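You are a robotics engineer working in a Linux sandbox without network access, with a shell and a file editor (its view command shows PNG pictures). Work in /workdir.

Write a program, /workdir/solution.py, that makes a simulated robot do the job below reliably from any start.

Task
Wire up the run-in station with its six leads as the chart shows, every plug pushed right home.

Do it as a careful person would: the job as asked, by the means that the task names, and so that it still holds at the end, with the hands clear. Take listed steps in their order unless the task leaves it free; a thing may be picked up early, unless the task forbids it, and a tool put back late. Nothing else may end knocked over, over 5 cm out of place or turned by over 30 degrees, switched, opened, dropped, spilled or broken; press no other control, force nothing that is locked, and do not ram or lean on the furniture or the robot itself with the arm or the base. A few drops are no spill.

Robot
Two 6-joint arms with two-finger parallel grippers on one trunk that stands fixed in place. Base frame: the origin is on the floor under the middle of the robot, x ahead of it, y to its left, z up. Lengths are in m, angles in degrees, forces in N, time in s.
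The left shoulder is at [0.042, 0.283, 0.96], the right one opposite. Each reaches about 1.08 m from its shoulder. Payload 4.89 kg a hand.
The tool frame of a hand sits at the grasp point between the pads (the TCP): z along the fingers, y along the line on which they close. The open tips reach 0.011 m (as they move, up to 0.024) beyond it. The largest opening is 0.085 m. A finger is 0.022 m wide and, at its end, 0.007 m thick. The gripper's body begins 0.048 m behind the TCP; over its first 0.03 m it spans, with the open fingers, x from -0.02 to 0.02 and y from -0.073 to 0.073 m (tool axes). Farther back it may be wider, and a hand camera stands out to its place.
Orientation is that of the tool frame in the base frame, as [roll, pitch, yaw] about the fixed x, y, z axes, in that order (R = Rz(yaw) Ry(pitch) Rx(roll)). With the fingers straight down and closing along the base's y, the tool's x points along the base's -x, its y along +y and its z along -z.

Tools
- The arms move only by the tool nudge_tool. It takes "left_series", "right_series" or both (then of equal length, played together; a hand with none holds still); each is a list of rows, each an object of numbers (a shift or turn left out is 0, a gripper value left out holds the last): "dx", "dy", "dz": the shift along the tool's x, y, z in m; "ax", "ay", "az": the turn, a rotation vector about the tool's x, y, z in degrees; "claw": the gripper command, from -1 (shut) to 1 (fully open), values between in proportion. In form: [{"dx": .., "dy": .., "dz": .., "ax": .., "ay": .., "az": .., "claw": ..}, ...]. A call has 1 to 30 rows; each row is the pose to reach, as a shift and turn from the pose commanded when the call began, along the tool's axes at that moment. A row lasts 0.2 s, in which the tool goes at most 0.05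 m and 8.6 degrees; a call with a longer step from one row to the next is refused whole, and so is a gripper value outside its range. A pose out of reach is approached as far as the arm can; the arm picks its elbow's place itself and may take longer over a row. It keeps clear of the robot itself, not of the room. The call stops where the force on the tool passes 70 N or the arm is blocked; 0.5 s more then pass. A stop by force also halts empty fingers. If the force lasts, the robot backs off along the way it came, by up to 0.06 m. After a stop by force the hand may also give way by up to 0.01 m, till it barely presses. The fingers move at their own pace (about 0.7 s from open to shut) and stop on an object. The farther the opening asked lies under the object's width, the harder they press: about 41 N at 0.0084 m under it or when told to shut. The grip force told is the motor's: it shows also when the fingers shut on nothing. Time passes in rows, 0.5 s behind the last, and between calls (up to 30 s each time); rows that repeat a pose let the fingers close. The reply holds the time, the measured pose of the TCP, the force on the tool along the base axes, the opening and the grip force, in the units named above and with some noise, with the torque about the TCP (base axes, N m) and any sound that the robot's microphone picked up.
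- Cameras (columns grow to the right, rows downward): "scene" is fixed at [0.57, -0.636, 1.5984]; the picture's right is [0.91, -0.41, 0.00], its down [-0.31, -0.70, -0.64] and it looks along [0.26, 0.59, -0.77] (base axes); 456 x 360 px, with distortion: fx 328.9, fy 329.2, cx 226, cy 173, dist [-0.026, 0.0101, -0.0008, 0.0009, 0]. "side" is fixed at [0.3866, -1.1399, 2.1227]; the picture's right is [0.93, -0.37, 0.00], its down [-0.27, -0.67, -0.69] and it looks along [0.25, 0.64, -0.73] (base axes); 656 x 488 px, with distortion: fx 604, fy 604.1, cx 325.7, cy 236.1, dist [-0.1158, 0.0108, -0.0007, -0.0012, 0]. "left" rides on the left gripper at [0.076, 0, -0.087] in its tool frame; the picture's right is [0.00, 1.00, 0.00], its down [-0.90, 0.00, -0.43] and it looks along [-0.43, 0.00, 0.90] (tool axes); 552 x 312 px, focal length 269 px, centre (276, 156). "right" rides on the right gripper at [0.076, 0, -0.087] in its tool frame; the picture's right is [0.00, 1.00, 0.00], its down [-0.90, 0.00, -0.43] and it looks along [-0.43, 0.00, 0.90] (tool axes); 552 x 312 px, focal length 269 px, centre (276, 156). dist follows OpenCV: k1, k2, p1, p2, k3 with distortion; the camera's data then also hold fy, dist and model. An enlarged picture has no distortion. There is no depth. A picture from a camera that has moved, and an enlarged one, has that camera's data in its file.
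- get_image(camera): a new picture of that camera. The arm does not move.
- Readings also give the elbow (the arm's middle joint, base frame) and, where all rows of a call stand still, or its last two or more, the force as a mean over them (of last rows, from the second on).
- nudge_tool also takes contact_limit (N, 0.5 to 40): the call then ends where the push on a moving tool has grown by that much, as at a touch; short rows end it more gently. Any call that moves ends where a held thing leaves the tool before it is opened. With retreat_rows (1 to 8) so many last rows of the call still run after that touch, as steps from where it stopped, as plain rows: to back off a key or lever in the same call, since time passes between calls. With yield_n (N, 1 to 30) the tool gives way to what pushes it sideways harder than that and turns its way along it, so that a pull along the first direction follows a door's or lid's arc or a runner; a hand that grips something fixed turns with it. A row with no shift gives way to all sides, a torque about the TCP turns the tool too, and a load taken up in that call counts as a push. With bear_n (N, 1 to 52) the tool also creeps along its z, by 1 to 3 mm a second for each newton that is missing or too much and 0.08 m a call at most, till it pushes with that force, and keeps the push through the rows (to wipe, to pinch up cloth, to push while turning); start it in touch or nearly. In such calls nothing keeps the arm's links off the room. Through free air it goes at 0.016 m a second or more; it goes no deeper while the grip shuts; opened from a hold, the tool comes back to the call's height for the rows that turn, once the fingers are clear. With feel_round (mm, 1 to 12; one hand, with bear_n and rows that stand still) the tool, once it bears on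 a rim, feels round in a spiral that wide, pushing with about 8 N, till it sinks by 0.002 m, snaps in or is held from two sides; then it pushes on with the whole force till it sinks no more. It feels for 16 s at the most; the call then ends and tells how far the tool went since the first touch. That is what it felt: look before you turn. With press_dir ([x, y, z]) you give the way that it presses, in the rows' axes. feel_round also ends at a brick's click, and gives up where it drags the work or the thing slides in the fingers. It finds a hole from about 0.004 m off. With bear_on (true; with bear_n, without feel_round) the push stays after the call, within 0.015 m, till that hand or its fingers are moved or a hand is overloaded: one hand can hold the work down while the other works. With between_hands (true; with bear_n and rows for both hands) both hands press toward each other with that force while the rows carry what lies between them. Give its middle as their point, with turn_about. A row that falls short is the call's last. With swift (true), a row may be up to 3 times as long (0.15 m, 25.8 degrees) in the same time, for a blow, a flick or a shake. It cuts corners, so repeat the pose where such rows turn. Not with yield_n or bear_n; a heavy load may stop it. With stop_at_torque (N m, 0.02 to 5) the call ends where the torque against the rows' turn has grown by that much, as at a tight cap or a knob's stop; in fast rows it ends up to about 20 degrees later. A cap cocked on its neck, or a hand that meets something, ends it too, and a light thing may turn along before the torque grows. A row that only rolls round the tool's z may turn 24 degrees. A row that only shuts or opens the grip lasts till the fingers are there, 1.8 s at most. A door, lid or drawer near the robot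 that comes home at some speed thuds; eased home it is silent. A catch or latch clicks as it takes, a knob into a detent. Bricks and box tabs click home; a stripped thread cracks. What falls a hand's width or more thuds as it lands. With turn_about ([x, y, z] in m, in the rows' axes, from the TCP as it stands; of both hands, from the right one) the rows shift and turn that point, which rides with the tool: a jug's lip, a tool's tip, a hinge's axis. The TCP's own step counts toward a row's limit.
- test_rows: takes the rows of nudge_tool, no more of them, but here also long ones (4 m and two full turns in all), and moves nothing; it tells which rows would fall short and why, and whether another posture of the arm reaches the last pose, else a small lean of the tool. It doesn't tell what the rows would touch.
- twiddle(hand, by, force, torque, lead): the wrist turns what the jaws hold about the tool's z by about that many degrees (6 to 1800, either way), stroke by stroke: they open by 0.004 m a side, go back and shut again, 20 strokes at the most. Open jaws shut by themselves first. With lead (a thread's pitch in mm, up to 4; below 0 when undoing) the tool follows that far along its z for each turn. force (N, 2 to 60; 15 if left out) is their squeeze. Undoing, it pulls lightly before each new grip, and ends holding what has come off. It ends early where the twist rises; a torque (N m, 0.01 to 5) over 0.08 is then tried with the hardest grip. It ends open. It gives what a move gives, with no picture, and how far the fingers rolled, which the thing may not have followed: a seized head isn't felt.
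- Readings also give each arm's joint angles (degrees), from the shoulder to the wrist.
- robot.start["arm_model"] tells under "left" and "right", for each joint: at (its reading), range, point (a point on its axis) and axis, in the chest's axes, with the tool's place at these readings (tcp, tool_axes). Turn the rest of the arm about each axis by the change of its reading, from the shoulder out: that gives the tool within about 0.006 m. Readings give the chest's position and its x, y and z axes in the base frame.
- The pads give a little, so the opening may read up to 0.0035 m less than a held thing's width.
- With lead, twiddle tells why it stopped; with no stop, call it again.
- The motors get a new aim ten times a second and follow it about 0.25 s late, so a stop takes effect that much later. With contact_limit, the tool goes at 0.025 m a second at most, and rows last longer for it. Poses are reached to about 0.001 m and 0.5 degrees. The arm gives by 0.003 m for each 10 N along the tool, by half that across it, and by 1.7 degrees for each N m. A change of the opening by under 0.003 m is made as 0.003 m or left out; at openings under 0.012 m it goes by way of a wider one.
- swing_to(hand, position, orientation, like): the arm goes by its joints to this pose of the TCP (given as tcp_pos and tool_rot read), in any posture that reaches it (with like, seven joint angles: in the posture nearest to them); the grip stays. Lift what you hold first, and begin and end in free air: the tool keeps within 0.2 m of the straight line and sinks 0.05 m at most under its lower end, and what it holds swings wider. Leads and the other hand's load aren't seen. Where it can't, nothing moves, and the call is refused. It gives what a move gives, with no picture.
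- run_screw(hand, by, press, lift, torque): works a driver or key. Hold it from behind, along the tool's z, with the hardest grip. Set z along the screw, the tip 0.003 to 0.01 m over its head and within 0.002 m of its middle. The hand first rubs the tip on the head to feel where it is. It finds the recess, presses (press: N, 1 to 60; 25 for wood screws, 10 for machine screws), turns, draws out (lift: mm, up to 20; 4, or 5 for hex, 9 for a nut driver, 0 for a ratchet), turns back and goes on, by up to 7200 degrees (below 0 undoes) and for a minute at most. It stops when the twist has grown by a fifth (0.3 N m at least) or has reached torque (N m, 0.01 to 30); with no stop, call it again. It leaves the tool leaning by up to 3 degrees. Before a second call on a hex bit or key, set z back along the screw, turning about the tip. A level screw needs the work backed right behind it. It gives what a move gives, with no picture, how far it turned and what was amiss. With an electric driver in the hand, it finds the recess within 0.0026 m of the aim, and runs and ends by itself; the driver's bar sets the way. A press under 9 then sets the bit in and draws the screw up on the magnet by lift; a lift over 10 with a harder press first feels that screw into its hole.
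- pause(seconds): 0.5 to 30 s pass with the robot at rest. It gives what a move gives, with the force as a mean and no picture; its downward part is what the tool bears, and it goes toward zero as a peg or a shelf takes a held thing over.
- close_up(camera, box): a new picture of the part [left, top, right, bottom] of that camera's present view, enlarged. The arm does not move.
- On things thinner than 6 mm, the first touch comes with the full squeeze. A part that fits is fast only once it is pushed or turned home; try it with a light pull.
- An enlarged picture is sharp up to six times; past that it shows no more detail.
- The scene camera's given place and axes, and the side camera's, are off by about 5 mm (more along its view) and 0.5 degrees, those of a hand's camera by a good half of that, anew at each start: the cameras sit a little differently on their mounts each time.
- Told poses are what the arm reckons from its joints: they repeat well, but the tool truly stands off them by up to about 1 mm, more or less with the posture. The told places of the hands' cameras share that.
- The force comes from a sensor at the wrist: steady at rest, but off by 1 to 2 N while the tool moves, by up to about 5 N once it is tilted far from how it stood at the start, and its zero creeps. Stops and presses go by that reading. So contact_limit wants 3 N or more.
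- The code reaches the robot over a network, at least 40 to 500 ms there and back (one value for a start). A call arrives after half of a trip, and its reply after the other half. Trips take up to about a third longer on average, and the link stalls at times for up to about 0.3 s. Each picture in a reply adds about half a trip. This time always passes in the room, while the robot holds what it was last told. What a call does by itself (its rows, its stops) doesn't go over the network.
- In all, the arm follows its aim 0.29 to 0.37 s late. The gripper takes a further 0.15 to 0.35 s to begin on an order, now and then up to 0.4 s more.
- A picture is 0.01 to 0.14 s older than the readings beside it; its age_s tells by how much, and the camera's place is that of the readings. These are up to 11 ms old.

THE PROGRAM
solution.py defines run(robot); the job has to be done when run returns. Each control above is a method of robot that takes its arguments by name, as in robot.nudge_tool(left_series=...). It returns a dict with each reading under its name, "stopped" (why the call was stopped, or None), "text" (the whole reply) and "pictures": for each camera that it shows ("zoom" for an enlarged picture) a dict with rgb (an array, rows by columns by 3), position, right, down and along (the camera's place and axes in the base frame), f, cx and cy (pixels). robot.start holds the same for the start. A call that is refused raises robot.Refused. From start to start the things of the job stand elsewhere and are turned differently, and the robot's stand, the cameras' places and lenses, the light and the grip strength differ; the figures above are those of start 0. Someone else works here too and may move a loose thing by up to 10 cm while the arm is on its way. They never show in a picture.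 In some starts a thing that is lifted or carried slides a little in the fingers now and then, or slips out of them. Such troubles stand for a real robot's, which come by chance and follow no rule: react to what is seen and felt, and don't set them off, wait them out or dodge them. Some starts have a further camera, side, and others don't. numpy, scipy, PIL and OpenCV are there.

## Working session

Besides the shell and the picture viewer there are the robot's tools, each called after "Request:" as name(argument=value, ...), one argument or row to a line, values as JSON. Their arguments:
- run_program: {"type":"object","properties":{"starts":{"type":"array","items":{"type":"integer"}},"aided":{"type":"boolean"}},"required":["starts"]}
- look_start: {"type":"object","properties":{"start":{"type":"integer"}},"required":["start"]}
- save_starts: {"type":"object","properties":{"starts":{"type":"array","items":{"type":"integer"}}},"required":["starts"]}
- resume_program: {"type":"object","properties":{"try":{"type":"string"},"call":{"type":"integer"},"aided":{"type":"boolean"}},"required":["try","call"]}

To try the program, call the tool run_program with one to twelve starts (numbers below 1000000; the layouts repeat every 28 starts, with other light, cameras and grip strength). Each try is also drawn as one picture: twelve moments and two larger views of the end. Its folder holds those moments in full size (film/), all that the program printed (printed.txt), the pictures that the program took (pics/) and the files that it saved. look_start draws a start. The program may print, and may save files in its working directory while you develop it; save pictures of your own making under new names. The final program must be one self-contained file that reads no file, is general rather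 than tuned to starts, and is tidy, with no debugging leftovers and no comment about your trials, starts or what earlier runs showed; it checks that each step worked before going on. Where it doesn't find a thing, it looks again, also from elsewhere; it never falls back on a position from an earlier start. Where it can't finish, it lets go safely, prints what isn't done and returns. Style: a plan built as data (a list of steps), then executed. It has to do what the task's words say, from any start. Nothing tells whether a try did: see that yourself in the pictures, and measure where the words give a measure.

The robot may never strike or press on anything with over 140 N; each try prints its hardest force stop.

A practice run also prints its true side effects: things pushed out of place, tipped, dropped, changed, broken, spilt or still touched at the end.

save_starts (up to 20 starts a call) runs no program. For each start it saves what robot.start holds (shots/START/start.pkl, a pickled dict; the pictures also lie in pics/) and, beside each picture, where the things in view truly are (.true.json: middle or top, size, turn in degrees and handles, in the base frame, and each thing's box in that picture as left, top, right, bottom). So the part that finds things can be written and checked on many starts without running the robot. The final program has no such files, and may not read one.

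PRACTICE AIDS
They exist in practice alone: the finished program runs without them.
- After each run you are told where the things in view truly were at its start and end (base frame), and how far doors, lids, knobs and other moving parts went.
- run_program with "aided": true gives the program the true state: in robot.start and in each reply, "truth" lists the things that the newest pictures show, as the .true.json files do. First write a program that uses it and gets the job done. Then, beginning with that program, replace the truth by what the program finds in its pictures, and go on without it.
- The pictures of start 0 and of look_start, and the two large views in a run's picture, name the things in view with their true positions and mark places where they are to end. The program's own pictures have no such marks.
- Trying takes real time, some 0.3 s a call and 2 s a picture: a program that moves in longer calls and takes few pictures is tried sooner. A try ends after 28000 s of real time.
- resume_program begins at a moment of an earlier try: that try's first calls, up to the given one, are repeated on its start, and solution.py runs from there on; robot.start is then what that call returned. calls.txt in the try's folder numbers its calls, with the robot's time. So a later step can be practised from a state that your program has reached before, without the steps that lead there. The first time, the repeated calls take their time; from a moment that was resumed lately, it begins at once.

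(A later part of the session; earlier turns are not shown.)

Request:
run_program(
  starts=[223,225,235,236,237,229,238,226,224,227,228,230],
)

```text
start 223: the program ran to its end; ended at 1717 s after 902 calls; force stops 0; side effects: run yellow lead a on the floor; run yellow lead b on the floor; picture: runs/036_start223/film.png
truly, at the start (base frame, m): black station lead middle [0.733, 0.269, 0.743]; black lead plug middle [0.77, 0.531, 0.746], turned -9.0 degrees; black lead plug middle [0.685, 0.009, 0.746], turned 169.0 degrees; white station lead middle [0.772, 0.211, 0.743]; white lead plug middle [0.828, 0.469, 0.744], turned -10.0 degrees; white lead plug middle [0.735, -0.05, 0.752], turned 178.0 degrees; blue station lead middle [0.826, -0.076, 0.743]; blue lead plug middle [0.846, 0.189, 0.745], turned -5.0 degrees; blue lead plug middle [0.805, -0.341, 0.745], turned 175.0 degrees; red station lead middle [0.775, 0.099, 0.744]; red lead plug middle [0.822, 0.358, 0.747], turned -4.0 degrees; red lead plug middle [0.706, -0.157, 0.745], turned 168.0 degrees; green station lead middle [0.772, 0.017, 0.744]; green lead plug middle [0.75, 0.284, 0.745], turned 3.0 degrees; green lead plug middle [0.781, -0.251, 0.745], turned -178.0 degrees; yellow station lead middle [0.728, -0.079, 0.743]
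truly, at the end (base frame, m): black station lead middle [0.752, 0.291, 0.757]; black lead plug middle [0.874, 0.435, 0.774], turned 90.0 degrees; black lead plug middle [0.874, 0.145, 0.774], turned 90.0 degrees; white station lead middle [0.745, 0.225, 0.755]; white lead plug middle [0.874, 0.335, 0.774], turned -90.0 degrees; white lead plug middle [0.874, 0.107, 0.774], turned -90.0 degrees; blue station lead middle [0.742, -0.032, 0.754]; blue lead plug middle [0.874, 0.069, 0.774], turned -90.0 degrees; blue lead plug middle [0.874, -0.133, 0.774], turned -90.0 degrees; red station lead middle [0.755, 0.153, 0.753]; red lead plug middle [0.874, 0.233, 0.774], turned -90.0 degrees; red lead plug middle [0.874, 0.031, 0.774], turned -90.0 degrees; green station lead middle [0.744, -0.126, 0.754]; green lead plug middle [0.877, -0.007, 0.774], turned -90.0 degrees; green lead plug middle [0.877, -0.23, 0.774], turned -90.0 degrees; yellow station lead middle [0.601, -0.282, 0.003]
Not done: the yellow lead is not home in DRIVER NET.
Not done: the yellow lead is not home in NETWORK.
t 1717 snaps 10 {'move aside': 13, 'brushed': 2, 'deferred': 1, 'SETBACK': 2}

start 225: the program ran to its end; ended at 1758 s after 843 calls; force stops 0; side effects: none; picture: runs/036_start225/film.png
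truly, at the start (base frame, m): black station lead middle [0.677, 0.075, 0.743]; black lead plug middle [0.665, 0.339, 0.746], turned 3.0 degrees; black lead plug middle [0.689, -0.19, 0.746], turned -177.0 degrees; white station lead middle [0.762, 0.107, 0.743]; white lead plug middle [0.792, 0.371, 0.744], turned -2.0 degrees; white lead plug middle [0.732, -0.156, 0.744], turned 174.0 degrees; blue station lead middle [0.773, -0.066, 0.744]; blue lead plug middle [0.752, 0.198, 0.745], turned 4.0 degrees; blue lead plug middle [0.78, -0.331, 0.745], turned 176.0 degrees; red station lead middle [0.778, 0.162, 0.744]; red lead plug middle [0.751, 0.426, 0.745], turned 5.0 degrees; red lead plug middle [0.798, -0.103, 0.748], turned -176.0 degrees; green station lead middle [0.809, -0.171, 0.743]; green lead plug middle [0.813, 0.098, 0.745], turned -2.0 degrees; green lead plug middle [0.8, -0.438, 0.745], turned 174.0 degrees; yellow station lead middle [0.766, 0.0, 0.743]
truly, at the end (base frame, m): black station lead middle [0.703, 0.287, 0.754]; black lead plug middle [0.824, 0.435, 0.774], turned -90.0 degrees; black lead plug middle [0.824, 0.145, 0.774], turned -90.0 degrees; white station lead middle [0.715, 0.175, 0.755]; white lead plug middle [0.824, 0.335, 0.774], turned -89.0 degrees; white lead plug middle [0.824, 0.106, 0.773], turned -86.0 degrees; blue station lead middle [0.693, -0.03, 0.756]; blue lead plug middle [0.824, 0.069, 0.774], turned -90.0 degrees; blue lead plug middle [0.824, -0.133, 0.774], turned -90.0 degrees; red station lead middle [0.742, 0.199, 0.754]; red lead plug middle [0.824, 0.233, 0.773], turned -90.0 degrees; red lead plug middle [0.824, 0.031, 0.774], turned -90.0 degrees; green station lead middle [0.705, -0.149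, 0.754]; green lead plug middle [0.827, -0.007, 0.774], turned -90.0 degrees; green lead plug middle [0.827, -0.23, 0.774], turned -90.0 degrees; yellow station lead middle [0.703, -0.19, 0.758]
All twelve plugs are home.
t 1758 snaps 12 {'rake': 1, 'move aside': 17, 'brushed': 1, 'from behind': 1, 'SETBACK': 2}

start 235: the program ran to its end; ended at 1699 s after 788 calls; force stops 0; side effects: none; picture: runs/036_start235/film.png
truly, at the start (base frame, m): black station lead middle [0.742, 0.126, 0.744]; black lead plug middle [0.741, 0.388, 0.746], turned 4.0 degrees; black lead plug middle [0.66, -0.113, 0.746], turned 135.0 degrees; white station lead middle [0.78, 0.006, 0.742]; white lead plug middle [0.812, 0.27, 0.744], turned -7.0 degrees; white lead plug middle [0.749, -0.258, 0.744], turned 174.0 degrees; blue station lead middle [0.781, -0.242, 0.743]; blue lead plug middle [0.799, 0.022, 0.745], turned -3.0 degrees; blue lead plug middle [0.773, -0.505, 0.745], turned 171.0 degrees; red station lead middle [0.735, -0.058, 0.743]; red lead plug middle [0.736, 0.208, 0.745], turned 3.0 degrees; red lead plug middle [0.733, -0.323, 0.745], turned -174.0 degrees; green station lead middle [0.78, -0.321, 0.743]; green lead plug middle [0.829, -0.06, 0.745], turned -9.0 degrees; green lead plug middle [0.74, -0.583, 0.745], turned -176.0 degrees; yellow station lead middle [0.684, -0.175, 0.743]
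truly, at the end (base frame, m): black station lead middle [0.702, 0.138, 0.755]; black lead plug middle [0.824, 0.285, 0.774], turned -91.0 degrees; black lead plug middle [0.824, -0.005, 0.774], turned -90.0 degrees; white station lead middle [0.701, 0.088, 0.754]; white lead plug middle [0.824, 0.185, 0.774], turned -90.0 degrees; white lead plug middle [0.824, -0.043, 0.774], turned -90.0 degrees; blue station lead middle [0.706, -0.214, 0.754]; blue lead plug middle [0.824, -0.081, 0.773], turned -91.0 degrees; blue lead plug middle [0.824, -0.283, 0.774], turned -90.0 degrees; red station lead middle [0.696, -0.032, 0.757]; red lead plug middle [0.824, 0.083, 0.774], turned -90.0 degrees; red lead plug middle [0.824, -0.119, 0.773], turned -89.0 degrees; green station lead middle [0.701, -0.296, 0.756]; green lead plug middle [0.827, -0.157, 0.774], turned -90.0 degrees; green lead plug middle [0.827, -0.38, 0.774], turned -90.0 degrees; yellow station lead middle [0.701, -0.335, 0.756]
All twelve plugs are home.
t 1699 snaps 12 {'rake': 3, 'move aside': 12, 'brushed': 2}

start 236: the program ran to its end; ended at 1366 s after 599 calls; force stops 0; side effects: none; picture: runs/036_start236/film.png
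truly, at the start (base frame, m): black station lead middle [0.627, 0.195, 0.743]; black lead plug middle [0.646, 0.459, 0.746], turned -4.0 degrees; black lead plug middle [0.609, -0.07, 0.746], turned 176.0 degrees; white station lead middle [0.69, 0.222, 0.742]; white lead plug middle [0.703, 0.487, 0.744], turned -2.0 degrees; white lead plug middle [0.685, -0.042, 0.744], turned -175.0 degrees; blue station lead middle [0.796, 0.031, 0.743]; blue lead plug middle [0.794, 0.297, 0.745], turned 0.0 degrees; blue lead plug middle [0.798, -0.234, 0.745], turned -180.0 degrees; red station lead middle [0.754, 0.168, 0.743]; red lead plug middle [0.765, 0.433, 0.745], turned -2.0 degrees; red lead plug middle [0.735, -0.097, 0.748], turned 177.0 degrees; green station lead middle [0.758, -0.158, 0.743]; green lead plug middle [0.72, 0.107, 0.745], turned 2.0 degrees; green lead plug middle [0.81, -0.421, 0.745], turned -169.0 degrees; yellow station lead middle [0.68, 0.059, 0.744]
truly, at the end (base frame, m): black station lead middle [0.702, 0.288, 0.756]; black lead plug middle [0.824, 0.435, 0.774], turned -90.0 degrees; black lead plug middle [0.824, 0.145, 0.774], turned -90.0 degrees; white station lead middle [0.698, 0.237, 0.755]; white lead plug middle [0.824, 0.335, 0.774], turned -90.0 degrees; white lead plug middle [0.824, 0.107, 0.774], turned -90.0 degrees; blue station lead middle [0.705, -0.057, 0.757]; blue lead plug middle [0.824, 0.069, 0.774], turned -90.0 degrees; blue lead plug middle [0.824, -0.133, 0.774], turned -90.0 degrees; red station lead middle [0.712, 0.173, 0.756]; red lead plug middle [0.824, 0.233, 0.774], turned -90.0 degrees; red lead plug middle [0.824, 0.031, 0.774], turned -90.0 degrees; green station lead middle [0.702,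 -0.147, 0.755]; green lead plug middle [0.827, -0.007, 0.774], turned -90.0 degrees; green lead plug middle [0.827, -0.23, 0.774], turned -90.0 degrees; yellow station lead middle [0.701, -0.179, 0.757]
All twelve plugs are home.
t 1366 snaps 12 {'rake': 1, 'move aside': 9}

start 237: the program ran to its end; ended at 1970 s after 839 calls; force stops 0; side effects: none; picture: runs/036_start237/film.png
truly, at the start (base frame, m): black station lead middle [0.782, 0.085, 0.743]; black lead plug middle [0.714, 0.341, 0.746], turned 15.0 degrees; black lead plug middle [0.874, -0.161, 0.746], turned -152.0 degrees; white station lead middle [0.809, 0.177, 0.742]; white lead plug middle [0.757, 0.437, 0.744], turned 11.0 degrees; white lead plug middle [0.861, -0.083, 0.744], turned -164.0 degrees; blue station lead middle [0.833, -0.113, 0.743]; blue lead plug middle [0.795, 0.15, 0.745], turned 9.0 degrees; blue lead plug middle [0.862, -0.377, 0.745], turned -175.0 degrees; red station lead middle [0.812, 0.247, 0.743]; red lead plug middle [0.764, 0.508, 0.745], turned 10.0 degrees; red lead plug middle [0.86, -0.015, 0.745], turned -170.0 degrees; green station lead middle [0.778, -0.013, 0.744]; green lead plug middle [0.782, 0.255, 0.745], turned 0.0 degrees; green lead plug middle [0.782, -0.28, 0.745], turned -180.0 degrees; yellow station lead middle [0.726, -0.162, 0.743]
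truly, at the end (base frame, m): black station lead middle [0.752, 0.29, 0.757]; black lead plug middle [0.874, 0.435, 0.774], turned 90.0 degrees; black lead plug middle [0.874, 0.145, 0.774], turned 90.0 degrees; white station lead middle [0.762, 0.235, 0.755]; white lead plug middle [0.874, 0.335, 0.774], turned -90.0 degrees; white lead plug middle [0.874, 0.107, 0.774], turned -90.0 degrees; blue station lead middle [0.759, -0.072, 0.756]; blue lead plug middle [0.874, 0.069, 0.773], turned -90.0 degrees; blue lead plug middle [0.874, -0.133, 0.774], turned -90.0 degrees; red station lead middle [0.758, 0.158, 0.757]; red lead plug middle [0.874, 0.233, 0.774], turned -90.0 degrees; red lead plug middle [0.874, 0.031, 0.774], turned -90.0 degrees; green station lead middle [0.752, -0.145, 0.755]; green lead plug middle [0.877, -0.007, 0.774], turned -90.0 degrees; green lead plug middle [0.877, -0.23, 0.774], turned -90.0 degrees; yellow station lead middle [0.751, -0.178, 0.757]
All twelve plugs are home.
t 1970 snaps 12 {'move aside': 15, 'from behind': 1, 'SETBACK': 1}

start 229: the program ran to its end; ended at 1745 s after 859 calls; force stops 0; side effects: none; picture: runs/036_start229/film.png
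truly, at the start (base frame, m): black station lead middle [0.672, 0.036, 0.743]; black lead plug middle [0.665, 0.301, 0.746], turned 2.0 degrees; black lead plug middle [0.685, -0.229, 0.746], turned -178.0 degrees; white station lead middle [0.699, 0.181, 0.743]; white lead plug middle [0.7, 0.447, 0.744], turned -3.0 degrees; white lead plug middle [0.721, -0.082, 0.745], turned -171.0 degrees; blue station lead middle [0.814, -0.161, 0.743]; blue lead plug middle [0.827, 0.104, 0.745], turned -2.0 degrees; blue lead plug middle [0.809, -0.427, 0.745], turned 179.0 degrees; red station lead middle [0.787, 0.069, 0.746]; red lead plug middle [0.765, 0.333, 0.745], turned 6.0 degrees; red lead plug middle [0.822, -0.191, 0.747], turned -160.0 degrees; green station lead middle [0.803, -0.226, 0.758]; green lead plug middle [0.894, -0.017, 0.811], turned 124.0 degrees; green lead plug middle [0.788, -0.487, 0.745], turned 177.0 degrees; yellow station lead middle [0.71, -0.061, 0.743]
truly, at the end (base frame, m): black station lead middle [0.702, 0.237, 0.756]; black lead plug middle [0.824, 0.385, 0.774], turned -90.0 degrees; black lead plug middle [0.824, 0.095, 0.774], turned -90.0 degrees; white station lead middle [0.698, 0.185, 0.756]; white lead plug middle [0.824, 0.285, 0.774], turned -90.0 degrees; white lead plug middle [0.824, 0.057, 0.774], turned -90.0 degrees; blue station lead middle [0.707, -0.113, 0.753]; blue lead plug middle [0.824, 0.019, 0.773], turned -90.0 degrees; blue lead plug middle [0.824, -0.183, 0.774], turned -89.0 degrees; red station lead middle [0.707, 0.11, 0.753]; red lead plug middle [0.824, 0.183, 0.774], turned -90.0 degrees; red lead plug middle [0.824, -0.019, 0.774], turned -90.0 degrees; green station lead middle [0.699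, -0.18, 0.761]; green lead plug middle [0.827, -0.057, 0.774], turned 90.0 degrees; green lead plug middle [0.827, -0.28, 0.774], turned 90.0 degrees; yellow station lead middle [0.701, -0.233, 0.755]
All twelve plugs are home.
t 1745 snaps 12 {'rake': 1, 'move aside': 17, 'felt': 1, 'brushed': 1, 'SETBACK': 2}

start 238: the program ran to its end; ended at 1583 s after 695 calls; force stops 0; side effects: none; picture: runs/036_start238/film.png
truly, at the start (base frame, m): black station lead middle [0.741, -0.12, 0.743]; black lead plug middle [0.699, 0.142, 0.746], turned 9.0 degrees; black lead plug middle [0.781, -0.382, 0.746], turned -171.0 degrees; white station lead middle [0.845, -0.012, 0.761]; white lead plug middle [0.824, 0.246, 0.744], turned 1.0 degrees; white lead plug middle [0.935, -0.237, 0.811], turned -136.0 degrees; blue station lead middle [0.867, -0.242, 0.743]; blue lead plug middle [0.862, 0.023, 0.745], turned 2.0 degrees; blue lead plug middle [0.862, -0.508, 0.745], turned 177.0 degrees; red station lead middle [0.832, 0.004, 0.744]; red lead plug middle [0.871, 0.257, 0.745], turned 12.0 degrees; red lead plug middle [0.79, -0.252, 0.745], turned 174.0 degrees; green station lead middle [0.862, -0.345, 0.743]; green lead plug middle [0.875, -0.079, 0.745], turned 3.0 degrees; green lead plug middle [0.838, -0.611, 0.745], turned 178.0 degrees; yellow station lead middle [0.686, -0.235, 0.743]
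truly, at the end (base frame, m): black station lead middle [0.752, 0.088, 0.757]; black lead plug middle [0.874, 0.235, 0.773], turned -90.0 degrees; black lead plug middle [0.874, -0.055, 0.774], turned -90.0 degrees; white station lead middle [0.749, 0.042, 0.753]; white lead plug middle [0.874, 0.135, 0.774], turned -90.0 degrees; white lead plug middle [0.874, -0.093, 0.774], turned -90.0 degrees; blue station lead middle [0.756, -0.263, 0.757]; blue lead plug middle [0.874, -0.131, 0.774], turned -90.0 degrees; blue lead plug middle [0.874, -0.333, 0.774], turned -90.0 degrees; red station lead middle [0.742, -0.067, 0.753]; red lead plug middle [0.874, 0.033, 0.774], turned -90.0 degrees; red lead plug middle [0.874, -0.169, 0.773], turned -89.0 degrees; green station lead middle [0.751, -0.344, 0.755]; green lead plug middle [0.877, -0.207, 0.774], turned -90.0 degrees; green lead plug middle [0.877, -0.43, 0.774], turned -90.0 degrees; yellow station lead middle [0.752, -0.384, 0.756]
All twelve plugs are home.
t 1583 snaps 12 {'rake': 5, 'move aside': 9}

start 226: the program ran to its end; ended at 1583 s after 734 calls; force stops 0; side effects: none; picture: runs/036_start226/film.png
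truly, at the start (base frame, m): black station lead middle [0.571, -0.418, 0.743]; black lead plug middle [0.772, -0.246, 0.746], turned -52.0 degrees; black lead plug middle [0.366, -0.585, 0.746], turned 126.0 degrees; white station lead middle [0.684, -0.324, 0.743]; white lead plug middle [0.903, -0.175, 0.744], turned -56.0 degrees; white lead plug middle [0.454, -0.454, 0.744], turned 116.0 degrees; blue station lead middle [0.527, -0.641, 0.743]; blue lead plug middle [0.71, -0.45, 0.745], turned -49.0 degrees; blue lead plug middle [0.332, -0.821, 0.745], turned 131.0 degrees; red station lead middle [0.62, -0.464, 0.743]; red lead plug middle [0.823, -0.293, 0.745], turned -50.0 degrees; red lead plug middle [0.418, -0.636, 0.745], turned 130.0 degrees; green station lead middle [0.444, -0.684, 0.743]; green lead plug middle [0.653, -0.518, 0.746], turned -55.0 degrees; green lead plug middle [0.243, -0.861, 0.745], turned 129.0 degrees; yellow station lead middle [0.54, -0.493, 0.743]
truly, at the end (base frame, m): black station lead middle [0.699, -0.295, 0.755]; black lead plug middle [0.89, -0.274, 0.774], turned -135.0 degrees; black lead plug middle [0.685, -0.48, 0.774], turned -135.0 degrees; white station lead middle [0.644, -0.339, 0.755]; white lead plug middle [0.82, -0.346, 0.774], turned -135.0 degrees; white lead plug middle [0.659, -0.507, 0.774], turned -135.0 degrees; blue station lead middle [0.454, -0.547, 0.754]; blue lead plug middle [0.632, -0.534, 0.774], turned -135.0 degrees; blue lead plug middle [0.489, -0.677, 0.774], turned -135.0 degrees; red station lead middle [0.619, -0.386, 0.754]; red lead plug middle [0.748, -0.418, 0.774], turned -135.0 degrees; red lead plug middle [0.605, -0.561, 0.774], turned -135.0 degrees; green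 station lead middle [0.392, -0.6, 0.755]; green lead plug middle [0.58, -0.589, 0.774], turned -135.0 degrees; green lead plug middle [0.422, -0.747, 0.774], turned -135.0 degrees; yellow station lead middle [0.368, -0.623, 0.757]
All twelve plugs are home.
t 1583 snaps 12 {'rake': 3, 'move aside': 11, 'brushed': 1, 'deferred': 1}

start 224: the program ran to its end; ended at 1388 s after 645 calls; force stops 0; side effects: none; picture: runs/036_start224/film.png
truly, at the start (base frame, m): black station lead middle [0.689, 0.108, 0.743]; black lead plug middle [0.699, 0.373, 0.746], turned -2.0 degrees; black lead plug middle [0.678, -0.157, 0.746], turned 178.0 degrees; white station lead middle [0.78, 0.182, 0.742]; white lead plug middle [0.812, 0.446, 0.744], turned -7.0 degrees; white lead plug middle [0.747, -0.081, 0.744], turned 173.0 degrees; blue station lead middle [0.851, -0.172, 0.743]; blue lead plug middle [0.847, 0.094, 0.745], turned 1.0 degrees; blue lead plug middle [0.855, -0.437, 0.745], turned -179.0 degrees; red station lead middle [0.825, 0.058, 0.743]; red lead plug middle [0.859, 0.322, 0.745], turned -7.0 degrees; red lead plug middle [0.795, -0.206, 0.745], turned 173.0 degrees; green station lead middle [0.87, -0.087, 0.743]; green lead plug middle [0.862, 0.181, 0.745], turned 1.0 degrees; green lead plug middle [0.876, -0.354, 0.745], turned -179.0 degrees; yellow station lead middle [0.726, -0.096, 0.743]
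truly, at the end (base frame, m): black station lead middle [0.752, 0.186, 0.756]; black lead plug middle [0.874, 0.335, 0.774], turned -90.0 degrees; black lead plug middle [0.874, 0.045, 0.774], turned -91.0 degrees; white station lead middle [0.747, 0.135, 0.754]; white lead plug middle [0.874, 0.235, 0.773], turned -90.0 degrees; white lead plug middle [0.874, 0.007, 0.774], turned -90.0 degrees; blue station lead middle [0.757, -0.152, 0.755]; blue lead plug middle [0.874, -0.031, 0.774], turned -90.0 degrees; blue lead plug middle [0.874, -0.233, 0.774], turned -90.0 degrees; red station lead middle [0.758, 0.062, 0.752]; red lead plug middle [0.874, 0.133, 0.774], turned -90.0 degrees; red lead plug middle [0.874, -0.069, 0.774], turned -90.0 degrees; green station lead middle [0.759, -0.227, 0.755]; green lead plug middle [0.877, -0.107, 0.774], turned 90.0 degrees; green lead plug middle [0.877, -0.33, 0.774], turned 91.0 degrees; yellow station lead middle [0.755, -0.281, 0.762]
All twelve plugs are home.
t 1388 snaps 12 {'rake': 3, 'move aside': 9, 'from behind': 1}

start 227: the program ran to its end; ended at 2198 s after 1062 calls; force stops 0; side effects: none; picture: runs/036_start227/film.png
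truly, at the start (base frame, m): black station lead middle [0.694, -0.068, 0.744]; black lead plug middle [0.659, 0.194, 0.746], turned 7.0 degrees; black lead plug middle [0.737, -0.329, 0.746], turned -174.0 degrees; white station lead middle [0.683, -0.047, 0.743]; white lead plug middle [0.7, 0.216, 0.744], turned -1.0 degrees; white lead plug middle [0.691, -0.307, 0.744], turned -168.0 degrees; blue station lead middle [0.759, -0.188, 0.743]; blue lead plug middle [0.739, 0.074, 0.746], turned 17.0 degrees; blue lead plug middle [0.75, -0.453, 0.745], turned 179.0 degrees; red station lead middle [0.777, 0.073, 0.743]; red lead plug middle [0.806, 0.337, 0.745], turned -6.0 degrees; red lead plug middle [0.745, -0.19, 0.745], turned 173.0 degrees; green station lead middle [0.784, -0.114, 0.745]; green lead plug middle [0.711, 0.136, 0.748], turned 35.0 degrees; green lead plug middle [0.8, -0.38, 0.745], turned -179.0 degrees; yellow station lead middle [0.685, -0.189, 0.744]
truly, at the end (base frame, m): black station lead middle [0.702, 0.136, 0.755]; black lead plug middle [0.824, 0.285, 0.774], turned -90.0 degrees; black lead plug middle [0.824, -0.005, 0.774], turned -90.0 degrees; white station lead middle [0.697, 0.062, 0.755]; white lead plug middle [0.824, 0.185, 0.774], turned -90.0 degrees; white lead plug middle [0.824, -0.043, 0.774], turned -89.0 degrees; blue station lead middle [0.692, -0.182, 0.754]; blue lead plug middle [0.824, -0.081, 0.774], turned -90.0 degrees; blue lead plug middle [0.824, -0.283, 0.774], turned -90.0 degrees; red station lead middle [0.702, 0.009, 0.754]; red lead plug middle [0.824, 0.083, 0.774], turned -90.0 degrees; red lead plug middle [0.824, -0.119, 0.774], turned -91.0 degrees; green station lead middle [0.7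, -0.293, 0.754]; green lead plug middle [0.827, -0.157, 0.774], turned -90.0 degrees; green lead plug middle [0.827, -0.38, 0.774], turned -90.0 degrees; yellow station lead middle [0.701, -0.333, 0.757]
All twelve plugs are home.
t 2198 snaps 12 {'rake': 1, 'move aside': 21, 'brushed': 3, 'deferred': 2, 'SETBACK': 4}

start 228: the program ran to its end; ended at 1958 s after 902 calls; force stops 0; side effects: none; picture: runs/036_start228/film.png
truly, at the start (base frame, m): black station lead middle [0.628, 0.044, 0.743]; black lead plug middle [0.623, 0.309, 0.746], turned 1.0 degrees; black lead plug middle [0.63, -0.221, 0.746], turned -179.0 degrees; white station lead middle [0.783, 0.071, 0.743]; white lead plug middle [0.759, 0.335, 0.744], turned 6.0 degrees; white lead plug middle [0.797, -0.194, 0.747], turned -177.0 degrees; blue station lead middle [0.773, -0.198, 0.743]; blue lead plug middle [0.758, 0.066, 0.745], turned 8.0 degrees; blue lead plug middle [0.771, -0.464, 0.745], turned 179.0 degrees; red station lead middle [0.807, -0.103, 0.743]; red lead plug middle [0.825, 0.161, 0.745], turned -4.0 degrees; red lead plug middle [0.755, -0.362, 0.746], turned 163.0 degrees; green station lead middle [0.8, -0.242, 0.744]; green lead plug middle [0.724, 0.008, 0.745], turned 33.0 degrees; green lead plug middle [0.812, -0.508, 0.745], turned 179.0 degrees; yellow station lead middle [0.699, -0.262, 0.743]
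truly, at the end (base frame, m): black station lead middle [0.704, 0.14, 0.755]; black lead plug middle [0.824, 0.285, 0.774], turned -90.0 degrees; black lead plug middle [0.823, -0.005, 0.773], turned -90.0 degrees; white station lead middle [0.703, 0.069, 0.754]; white lead plug middle [0.824, 0.185, 0.774], turned -90.0 degrees; white lead plug middle [0.824, -0.043, 0.774], turned -91.0 degrees; blue station lead middle [0.704, -0.211, 0.755]; blue lead plug middle [0.824, -0.081, 0.774], turned -90.0 degrees; blue lead plug middle [0.824, -0.283, 0.774], turned -90.0 degrees; red station lead middle [0.692, -0.023, 0.754]; red lead plug middle [0.824, 0.083, 0.774], turned -90.0 degrees; red lead plug middle [0.824, -0.119, 0.774], turned -90.0 degrees; green station lead middle [0.705, -0.3, 0.754]; green lead plug middle [0.827, -0.157, 0.774], turned -90.0 degrees; green lead plug middle [0.827, -0.38, 0.774], turned -90.0 degrees; yellow station lead middle [0.702, -0.333, 0.756]
All twelve plugs are home.
t 1958 snaps 12 {'rake': 5, 'move aside': 13, 'brushed': 5, 'deferred': 1, 'SETBACK': 3}

start 230: the program ran to its end; ended at 1939 s after 913 calls; force stops 0; side effects: none; picture: runs/036_start230/film.png
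truly, at the start (base frame, m): black station lead middle [0.632, 0.268, 0.743]; black lead plug middle [0.64, 0.533, 0.746], turned -2.0 degrees; black lead plug middle [0.623, 0.003, 0.746], turned 178.0 degrees; white station lead middle [0.71, 0.128, 0.742]; white lead plug middle [0.654, 0.378, 0.744], turned -9.0 degrees; white lead plug middle [0.745, -0.127, 0.744], turned 173.0 degrees; blue station lead middle [0.784, -0.057, 0.743]; blue lead plug middle [0.824, 0.205, 0.746], turned -15.0 degrees; blue lead plug middle [0.761, -0.321, 0.745], turned 172.0 degrees; red station lead middle [0.81, 0.261, 0.743]; red lead plug middle [0.801, 0.526, 0.745], turned 2.0 degrees; red lead plug middle [0.819, -0.004, 0.745], turned -178.0 degrees; green station lead middle [0.785, -0.132, 0.747]; green lead plug middle [0.829, 0.13, 0.745], turned 0.0 degrees; green lead plug middle [0.73, -0.393, 0.745], turned 171.0 degrees; yellow station lead middle [0.683, 0.057, 0.744]
truly, at the end (base frame, m): black station lead middle [0.702, 0.336, 0.756]; black lead plug middle [0.824, 0.485, 0.774], turned -90.0 degrees; black lead plug middle [0.824, 0.195, 0.774], turned -90.0 degrees; white station lead middle [0.697, 0.286, 0.755]; white lead plug middle [0.824, 0.385, 0.773], turned -90.0 degrees; white lead plug middle [0.824, 0.157, 0.774], turned -90.0 degrees; blue station lead middle [0.707, -0.019, 0.754]; blue lead plug middle [0.824, 0.119, 0.774], turned -90.0 degrees; blue lead plug middle [0.824, -0.083, 0.774], turned -90.0 degrees; red station lead middle [0.702, 0.192, 0.752]; red lead plug middle [0.824, 0.283, 0.774], turned -90.0 degrees; red lead plug middle [0.824, 0.081, 0.773], turned -89.0 degrees; green station lead middle [0.702, -0.092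, 0.755]; green lead plug middle [0.827, 0.043, 0.774], turned -90.0 degrees; green lead plug middle [0.827, -0.18, 0.774], turned -90.0 degrees; yellow station lead middle [0.701, -0.132, 0.757]
All twelve plugs are home.
t 1939 snaps 12 {'rake': 1, 'move aside': 16, 'deferred': 2}
```

```bash
cd /workdir && grep -v "in hand\|socket\|entered\|pressed\|seated\|standing\|hover\|closed\|touch\|captive" runs/036_start223/notes.txt | cut -c1-200 | head -150; grep -n "heard" runs/036_start223/moves.txt | grep -v snap | cut -c1-220
```

```text
50 v24 survey black [[-119, 481, 6, 82], [-204, -42, 6, -97]]
50 v24 survey white [[-60, 420, 4, 82], [-153, -101, 4, -90]]
50 v24 survey blue [[-41, 139, 6, 82], [-84, -392, 6, -90]]
50 v24 survey red [[-66, 308, 6, 90], [-182, -208, 6, -105]]
50 v24 survey green [[-138, 232, 5, 98], [-107, -299, 5, -90]]
50 v24 survey yellow [[-181, 137, 6, 98], [-144, -396, 6, -82]]
50 v24 STEP haul NETWORK 75.9
54 v26 examined yellow [-144.7 -394.6    8. ] [-85.4   0.6   2.1] True 0.17
56 v27 ways [(2, 'body'), (2, 'body'), (7, 'body'), (7, 'body'), (12, 'body')]
63 v28 move aside yellow [-144.7 -394.6    8. ] [-180. -575.    6.] -90.0 roll 0
70 v28 STEP haul LAMP 121.3
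74 v30 examined green [-107.6 -298.5    6.9] [-87.7   0.9   0. ] True 0.23
76 v31 ways [(2, 'body'), (2, 'body'), (7, 'body'), (7, 'body'), (12, 'body')]
83 v32 move aside green [-107.6 -298.5    6.9] [-135.  -575.     5.2] -90.0 roll 0
90 v32 STEP haul DOCK B 171.8
94 v34 examined blue [ -83.6 -390.8    6.7] [-93.8  -0.3   5.6] True 0.23
96 v35 ways [(2, 'body'), (2, 'body'), (7, 'body'), (7, 'body'), (12, 'body')]
103 v36 move aside blue [ -83.6 -390.8    6.7] [ -90.  -544.     5.5] -90.0 roll 0
110 v36 STEP haul POWER UNIT 219.1
115 v38 examined black [-118.9  425.3    7.5] [82.2 -1.   0. ] True 0.13
117 v39 ways [(2, 'body'), (2, 'body'), (7, 'body'), (7, 'body'), (12, 'body')]
124 v40 move aside black [-118.9  425.3    7.5] [-180.   575.     5.8] 90.0 roll 0
131 v40 STEP haul DOCK A 266.3
135 v42 examined red [-67.  308.5   9. ] [87.1 -1.  10. ] True 0.19
137 v43 ways [(14, 'body'), (14, 'body'), (19, 'body'), (20, 'body'), (23, 'body')]
144 v44 move aside red [-67.  308.5   9. ] [-135.   544.     5.5] 90.0 roll 0
151 v44 STEP haul READER 314.8
155 v46 examined white [-58.4 429.1   2.2] [84.  -0.8 -8.3] False 1.0
155 v46 SETBACK the white plug is no longer where it was
183 v58 survey black [[-176, 588, 6, 90], [-171, 59, 6, -90]]
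183 v58 survey white [[-53, 531, 4, 112], [-154, 52, 4, -97]]
183 v58 survey blue [[-56, -16, 6, 90], [-90, -544, 6, -90]]
183 v58 survey red [[-133, 545, 6, 90], [-150, 16, 6, -105]]
183 v58 survey green [[-158, 92, 5, 112], [-128, -430, 5, -97]]
183 v58 survey yellow [[-152, -348, 6, -97]]
183 v58 STEP haul READER 369.3
188 v60 examined white [-54.  530.2   6.8] [114.7   0.5  -0.1] True 0.11
190 v61 ways [(2, 'body'), (2, 'body'), (7, 'body'), (7, 'body'), (12, 'body')]
197 v62 move aside white [-54.  530.2   6.8] [-90.  575.    4.5] 90.0 roll 0
231 v74 survey black [[-176, 586, 6, 82], [-171, 59, 6, -90]]
231 v74 survey white [[-89, 577, 4, 98], [-154, 54, 4, -105]]
231 v74 survey blue [[-56, -16, 6, 90], [-90, -544, 6, -90]]
231 v74 survey red [[-133, 547, 6, 90], [-150, 16, 6, -105]]
231 v74 survey green [[-159, 93, 5, 112], [-128, -430, 5, -97]]
231 v74 survey yellow [[-152, -348, 6, -97]]
231 v74 STEP connect DRIVER POWER 457.7
236 v76 examined black [-172.8   57.3    7.3] [-92.9  -1.3   0. ] True 0.16
236 v76 crowding 141.75 0.0 1.6
238 v77 ways [(20, 'body'), (21, 'body'), (25, 'body'), (26, 'body'), (32, 'body')]
246 v78 brushed 9.9
249 v78 nohold False
253 v80 examined black [-168.9   57.     7.3] [-93.1  -1.2   0. ] True 0.14
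253 v80 crowding 162.0 0.0 1.5
255 v81 ways [(35, 'body'), (38, 'cable'), (42, 'cable'), (44, 'body'), (45, 'body')]
263 v82 brushed 12.0
267 v82 move aside black [-168.9   57.     7.3] [-100.    47.5    5.8] -93.0 roll 0
278 v84 examined black [-99.7  46.1   7. ] [-94.8  -1.4  -0. ] True 0.19
278 v84 crowding 0.0 0.0 1.3
298 v87 STEP connect DRIVER SCAN 581.2
302 v89 examined white [-143.1   55.7    6.6] [-107.9    1.1   -4.2] True 0.16
302 v89 deferred DRIVER SCAN 240.75
302 v89 STEP connect DRIVER OUT 2 587.7
306 v91 examined red [-149.5   13.4    7.6] [-114.7    3.2    2.5] True 0.17
306 v91 crowding 117.0 38.25 1.7
308 v92 ways [(3, 'body'), (7, 'body'), (10, 'body'), (12, 'body'), (35, 'body')]
315 v93 move aside red [-149.5   13.4    7.6] [-90.   32.7   5.5] -90.0 roll 0
326 v95 examined red [-88.9  32.8   7.8] [-86.2   1.1   6.1] True 0.18
326 v95 crowding 9.0 0.0 1.2
334 v97 ways [(17, 'body'), (18, 'body'), (22, 'body'), (26, 'body'), (27, 'body')]
341 v98 move aside red [-88.9  32.8   7.8] [-125.    -6.8    5.5] -85.0 roll 0
352 v100 examined red [-125.4   -7.8    8.1] [-84.6   1.8   5.9] True 0.21
352 v100 crowding 0.0 0.0 1.5
402 v115 survey black [[-176, 542, 6, 90]]
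402 v115 survey white [[-89, 579, 4, 98], [-144, 54, 4, -97]]
402 v115 survey blue [[-56, -16, 6, 90], [-90, -546, 6, -90]]
402 v115 survey red [[-136, 436, 6, 82]]
402 v115 survey green [[-118, 140, 5, 112], [-124, -378, 5, -105]]
402 v115 survey yellow []
402 v115 STEP haul LAMP 774.4
406 v117 examined green [-123.8 -377.5    4.9] [-101.9   -2.5    0.1] True 0.19
408 v118 ways [(2, 'body'), (2, 'body'), (7, 'body'), (7, 'body'), (12, 'body')]
415 v119 move aside green [-123.8 -377.5    4.9] [-180.  -575.     5.2] -90.0 roll 0
449 v131 survey black [[-176, 542, 6, 90]]
449 v131 survey white [[-89, 579, 4, 98], [-143, 53, 4, -97]]
449 v131 survey blue [[-56, -16, 6, 90], [-90, -546, 6, -90]]
449 v131 survey red [[-136, 436, 6, 82]]
449 v131 survey green [[-123, -53, 5, 82], [-181, -577, 5, -90]]
449 v131 survey yellow []
449 v131 STEP draw_out DRIVER OUT 1 862.9
454 v133 examined blue [-54.9 -17.5   2.9] [83.7  9.5  0.2] True 0.29
456 v134 ways [(12, 'body'), (27, 'cable'), (33, 'cable'), (50, 'rake'), (66, 'cable')]
459 v135 SETBACK the blue plug has moved
487 v147 survey black [[-176, 542, 6, 90]]
487 v147 survey white [[-89, 579, 4, 98], [-144, 52, 4, -97]]
487 v147 survey blue [[-56, -16, 6, 90], [-91, -545, 6, -90]]
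487 v147 survey red [[-136, 436, 6, 82]]
487 v147 survey green [[-123, -53, 5, 82], [-181, -577, 5, -90]]
487 v147 survey yellow []
487 v147 STEP draw_out DRIVER OUT 1 928.5
492 v149 examined blue [-55.  -17.4   2.8] [83.9  9.2  1.5] True 0.29
494 v150 ways [(32, 'cable'), (35, 'cable'), (50, 'rake'), (52, 'body'), (87, 'cable')]
500 v150 move aside blue [-55.  -17.4   2.8] [-155.    -7.4    5.5] 84.0 roll 0
511 v152 examined blue [-154.8   -5.3    7.1] [84.5 -2.2 -7.3] True 0.23
538 v164 survey black [[-176, 542, 6, 90]]
538 v164 survey white [[-89, 579, 4, 98], [-143, 53, 4, -97]]
538 v164 survey blue [[-154, -4, 6, 82], [-90, -530, 6, -90]]
538 v164 survey red [[-136, 436, 6, 82]]
538 v164 survey green [[-122, -52, 5, 82], [-181, -577, 5, -90]]
538 v164 survey yellow []
538 v164 STEP connect DRIVER LAMP 1025.1
543 v166 examined green [-122.6  -51.3    6.1] [85.  -3.  -0.1] True 0.17
543 v166 crowding 0.0 0.0 0.8
565 v169 STEP connect DRIVER OUT 1 1079.5
569 v171 examined blue [-154.3   -4.6    7.4] [85.7 -1.6 -7.2] True 0.23
569 v171 crowding 2.25 0.0 0.7
591 v174 STEP connect DRIVER SCAN 1131.1
596 v176 examined white [-144.6   54.7    5.5] [-98.5   3.6   0.6] True 0.13
596 v176 crowding 65.25 9.0 0.9
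598 v177 ways [(3, 'body'), (6, 'body'), (7, 'body'), (12, 'body'), (15, 'body')]
605 v178 move aside white [-144.6   54.7    5.5] [-175.    54.9    4.5] -99.0 roll 0
616 v180 examined white [-174.9   54.3    5.6] [-98.3   3.4   1.4] True 0.1
616 v180 crowding 0.0 0.0 0.9
665 v195 survey black [[-176, 544, 6, 90]]
665 v195 survey white [[-96, 516, 4, 75]]
665 v195 survey blue [[-109, -437, 6, -75]]
665 v195 survey red [[-137, 427, 6, 90]]
665 v195 survey green [[-176, -516, 5, -97]]
665 v195 survey yellow []
665 v195 STEP connect DOCK B 1265.4
669 v197 examined blue [-109.7 -437.     7.4] [-77.2   3.3   5.6] True 0.19
669 v197 crowding 0.0 2.25 0.9
689 v200 STEP connect LAMP 1318.6
693 v202 examined green [-176.1 -515.7    6. ] [-94.2  -2.2  -0.1] True 0.23
693 v202 crowding 0.0 0.0 0.7
712 v205 STEP connect DOCK A 1369.9
717 v207 examined red [-137.7  426.7    7.9] [86.1 -1.4 -5.3] True 0.17
717 v207 crowding 225.0 0.0 1.5
719 v208 ways [(23, 'body'), (24, 'body'), (25, 'body'), (28, 'body'), (31, 'body')]
726 v209 move aside red [-137.7  426.7    7.9] [-80.  425.8   5.5] 86.0 roll 0
737 v211 examined red [-79.9 427.1   7.2] [85.2 -1.  -6.4] True 0.14
737 v211 crowding 0.0 0.0 0.6
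762 v214 STEP connect READER 1473.9
766 v216 examined white [-99.9 508.6   4.9] [77.3 -0.7 -1.3] True 0.1
766 v216 crowding 0.0 0.0 0.2
789 v219 STEP connect POWER UNIT 1532.1
795 v222 examined black [-188.2  483.7    7.3] [69.8  0.1  0. ] True 0.16
795 v222 crowding 0.0 0.0 1.5
847 v237 survey black []
847 v237 survey white []
847 v237 survey blue []
223:316 617.6 l carry<carry_to [-150.3    9.9   99.5] [65.5  0.1  0.1] F [ 0.3  0.7 -0.6] g 21.2 44.2 heard: thud, thud
```

View /workdir/runs/036_start223/film.png

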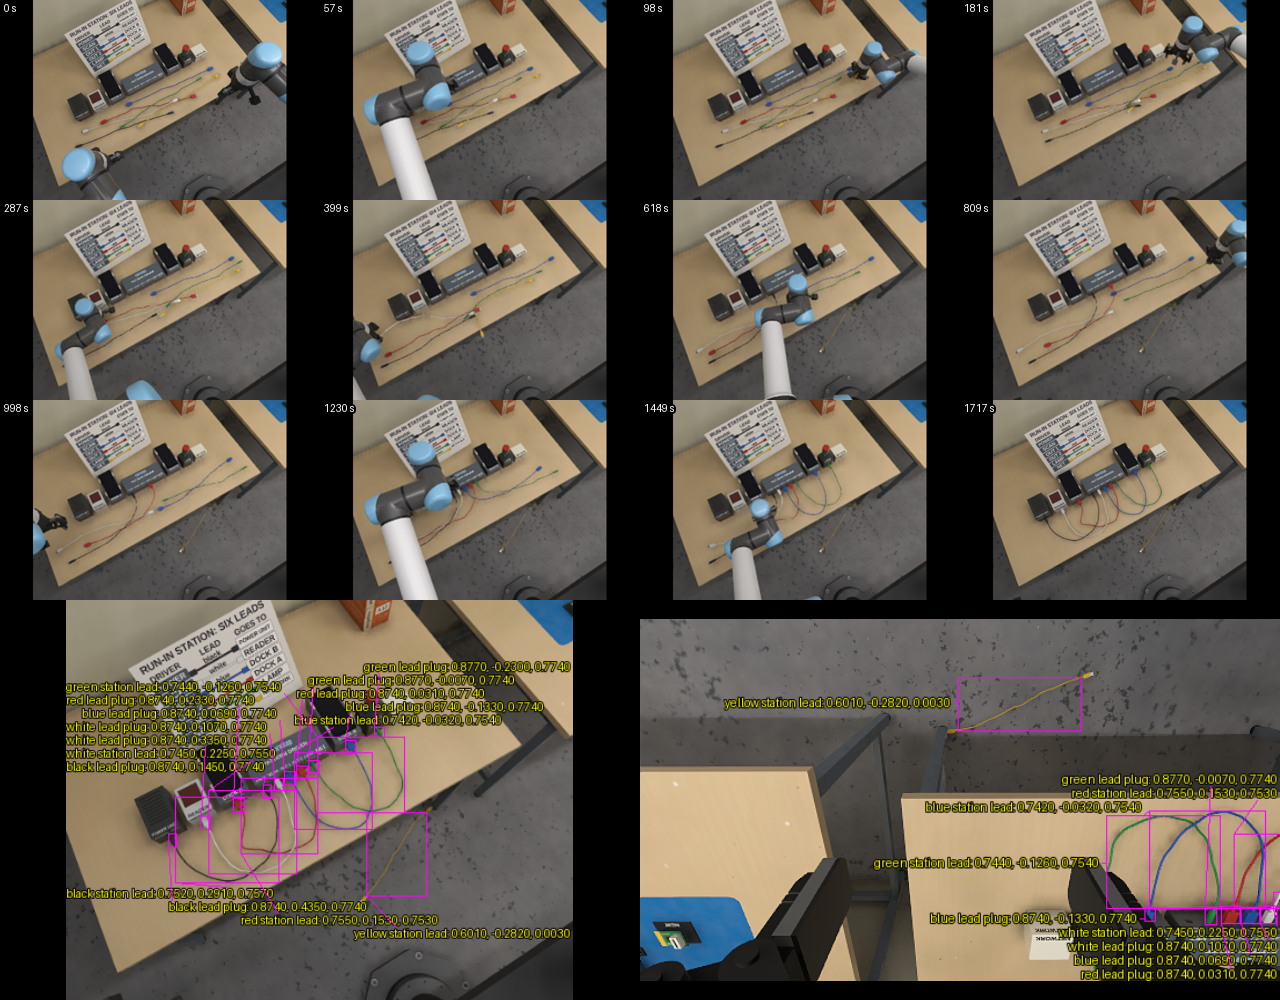

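```bash
cd /workdir/dev && cat ov.py && python ov.py '036_start223:[0,1,2]' && awk '$1>=117 && $1<=150' ../runs/036_start223/moves.txt | cut -c1-170
```

```text
from lib import *
def mosaics(run):
    V=load(run); T=[v for v in V if 'survey' in v.tag and abs(v.point[2])<.01 and min(abs(abs(v.point[1])-.15),abs(abs(v.point[1])-.45))<.01]
    G=[];out=[]
    for v in T:
        if G and v.index==G[-1][-1].index+1 and len(G[-1])<4: G[-1].append(v)
        else: G.append([v])
    for T in G:
        s=level_sheet([-.115,0,.005],(1.32,.33),.0014); P=s.points()
        im=np.zeros(s.size[::-1]+(3,),np.uint8); best=np.full(s.size[::-1],9.)
        for v in T:
            f=v.flatten(s); dd=np.abs(P[...,1]-v.point[1]); m=(f.max(-1)>0)&(dd<best); im[m]=f[m]; best[m]=dd[m]
        out.append((im,f"{run.split('start')[1]} c{T[0].call} t{T[0].clock:.0f}"))
    return out
if __name__=='__main__':
    A=[]
    for a in sys.argv[1:]:
        run,_,sel=a.partition(':'); M=mosaics(run); A+=[M[i] for i in eval(sel) if i<len(M)] if sel else M
    show([a[0] for a in A],2,1,[a[1] for a in A])
118 234.9 l travel<hover [-117.8  421.8  104. ] [82.3  0.2 -0.2] F [-0.   0.2  0. ] g 16.8 0.0
119 236.7 l hover<set_free [-119.6  422.7   54. ] [82.2  0.   0.3] F [ 0.4  0.3 -0.2] g 16.8 0.1
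121 238.2 l touch_down<come_down [-119.6  422.5   42.1] [82.2  0.2 -0.2] F [ 0.5  0.8 -0.1] g 16.8 0.0
122 241.2 l touch_down<come_down [-119.1  422.2   24. ] [82.2  0.1 -0.1] F [-0.1  0.4  0.9] g 16.8 0.0 stopped in row 12 (left hand): the force on the tool changed by as 
123 242.4 l shut<take_hold [-119.1  422.1   24.7] [82.2  0.  -0.1] F [-0.1  0.3  0. ] g 16.8 0.0
124 244.3 l set_gap<shut [-119.   422.2   24.6] [82.2  0.  -0.1] F [-0.1  0.4 -0.2] g 12.0 44.0
125 248.2 l carry<carry_to [-119.1  421.8   98.8] [82.2  0.  -0.1] F [ 0.6  0.6 -0.9] g 12.0 43.9
126 255.6 l carry<carry_to [-179.7  571.6   99.7] [89.8 -0.3  0.1] F [ 0.7  0.2 -0.9] g 12.0 44.1
127 258.9 l touch_down<lay_down [-179.7  571.7   38.4] [89.8 -0.3  0. ] F [0.3 0.3 0.2] g 12.0 44.0
128 261.5 l touch_down<lay_down [-179.7  571.8   24.6] [89.8 -0.3  0.1] F [0.2 0.9 0.1] g 12.0 43.4 stopped in row 11 (left hand): the force on the tool changed by as muc
129 262.6 l lay_down<set_free [-179.7  571.7   24.6] [89.8 -0.3  0.1] F [ 0.1  0.8 -0.7] g 12.0 44.6
130 264.4 l let_go<lay_down [-179.7  571.7   25. ] [89.8 -0.3  0.1] F [ 0.1  0.7 -0.1] g 17.2 0.1
131 266.3 l let_go<lay_down [-179.8  571.7  105.3] [89.8 -0.3  0.1] F [ 0.2 -0.2 -0.4] g 17.2 0.0
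132 268.6 l travel<look [-73.8 295.6 141.4] [55.   0.  -0.1] F [0.2 0.9 0.1] g 85.2 0.1
134 272.8 l travel<look [-74.1 321.8 140.8] [-54.9  -0.2  -0.1] F [ 0.7  0.6 -0.3] g 85.2 0.1
136 276.5 l travel<look [-116.6  308.3  329.3] [-0.2  7.9  0.1] F [0.1 0.  0.1] g 85.2 0.1
138 279.7 l travel<hover [-67.1 311.8 103.1] [87.2 -0.3  0.3] F [ 0.3  0.4 -0.3] g 28.0 0.0
139 281.4 l hover<set_free [-67.3 311.5  54.3] [87.1  0.  -0.2] F [ 0.4 -0.3  0.4] g 28.0 0.0
141 283.0 l touch_down<come_down [-66.3 311.1  43.3] [87.1  0.  -0.2] F [0.2 0.2 0.1] g 28.0 0.0
142 286.2 l touch_down<come_down [-66.1 311.   23.6] [87.1  0.2  0.5] F [-0.2  0.7  0.5] g 28.0 0.1 stopped in row 13 (left hand): the force on the tool changed by as muc
143 287.3 l shut<take_hold [-66.1 311.   23.6] [87.1  0.2  0.5] F [0.1 0.7 0.2] g 28.0 0.0
144 289.4 l set_gap<shut [-66.1 311.   24. ] [87.1  0.2  0.5] F [-0.3  0.5  0.7] g 22.8 44.1
145 293.3 l carry<carry_to [-66.5 311.   99.1] [87.1  0.2  0.5] F [ 0.4  0.5 -0.8] g 22.4 42.9
146 304.0 l carry<carry_to [-135.   547.3   98.6] [89.9  0.1  0.1] F [-0.2 -0.2  0.2] g 22.4 44.1
147 307.3 l touch_down<lay_down [-134.7  546.9   38.8] [89.9  0.1  0.1] F [-0.5 -0.   0.5] g 22.4 44.2
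148 310.0 l touch_down<lay_down [-134.8  547.1   23.7] [89.9  0.1  0.1] F [0.6 0.4 0.5] g 22.4 44.3 stopped in row 11 (left hand): the force on the tool changed by as muc
149 311.1 l lay_down<set_free [-134.8  547.1   23.7] [89.9  0.1  0.1] F [0.6 0.5 0. ] g 22.4 43.6
150 312.9 l let_go<lay_down [-134.8  547.1   23.7] [89.9  0.1  0.1] F [ 0.5  0.3 -0.2] g 28.0 0.1
```

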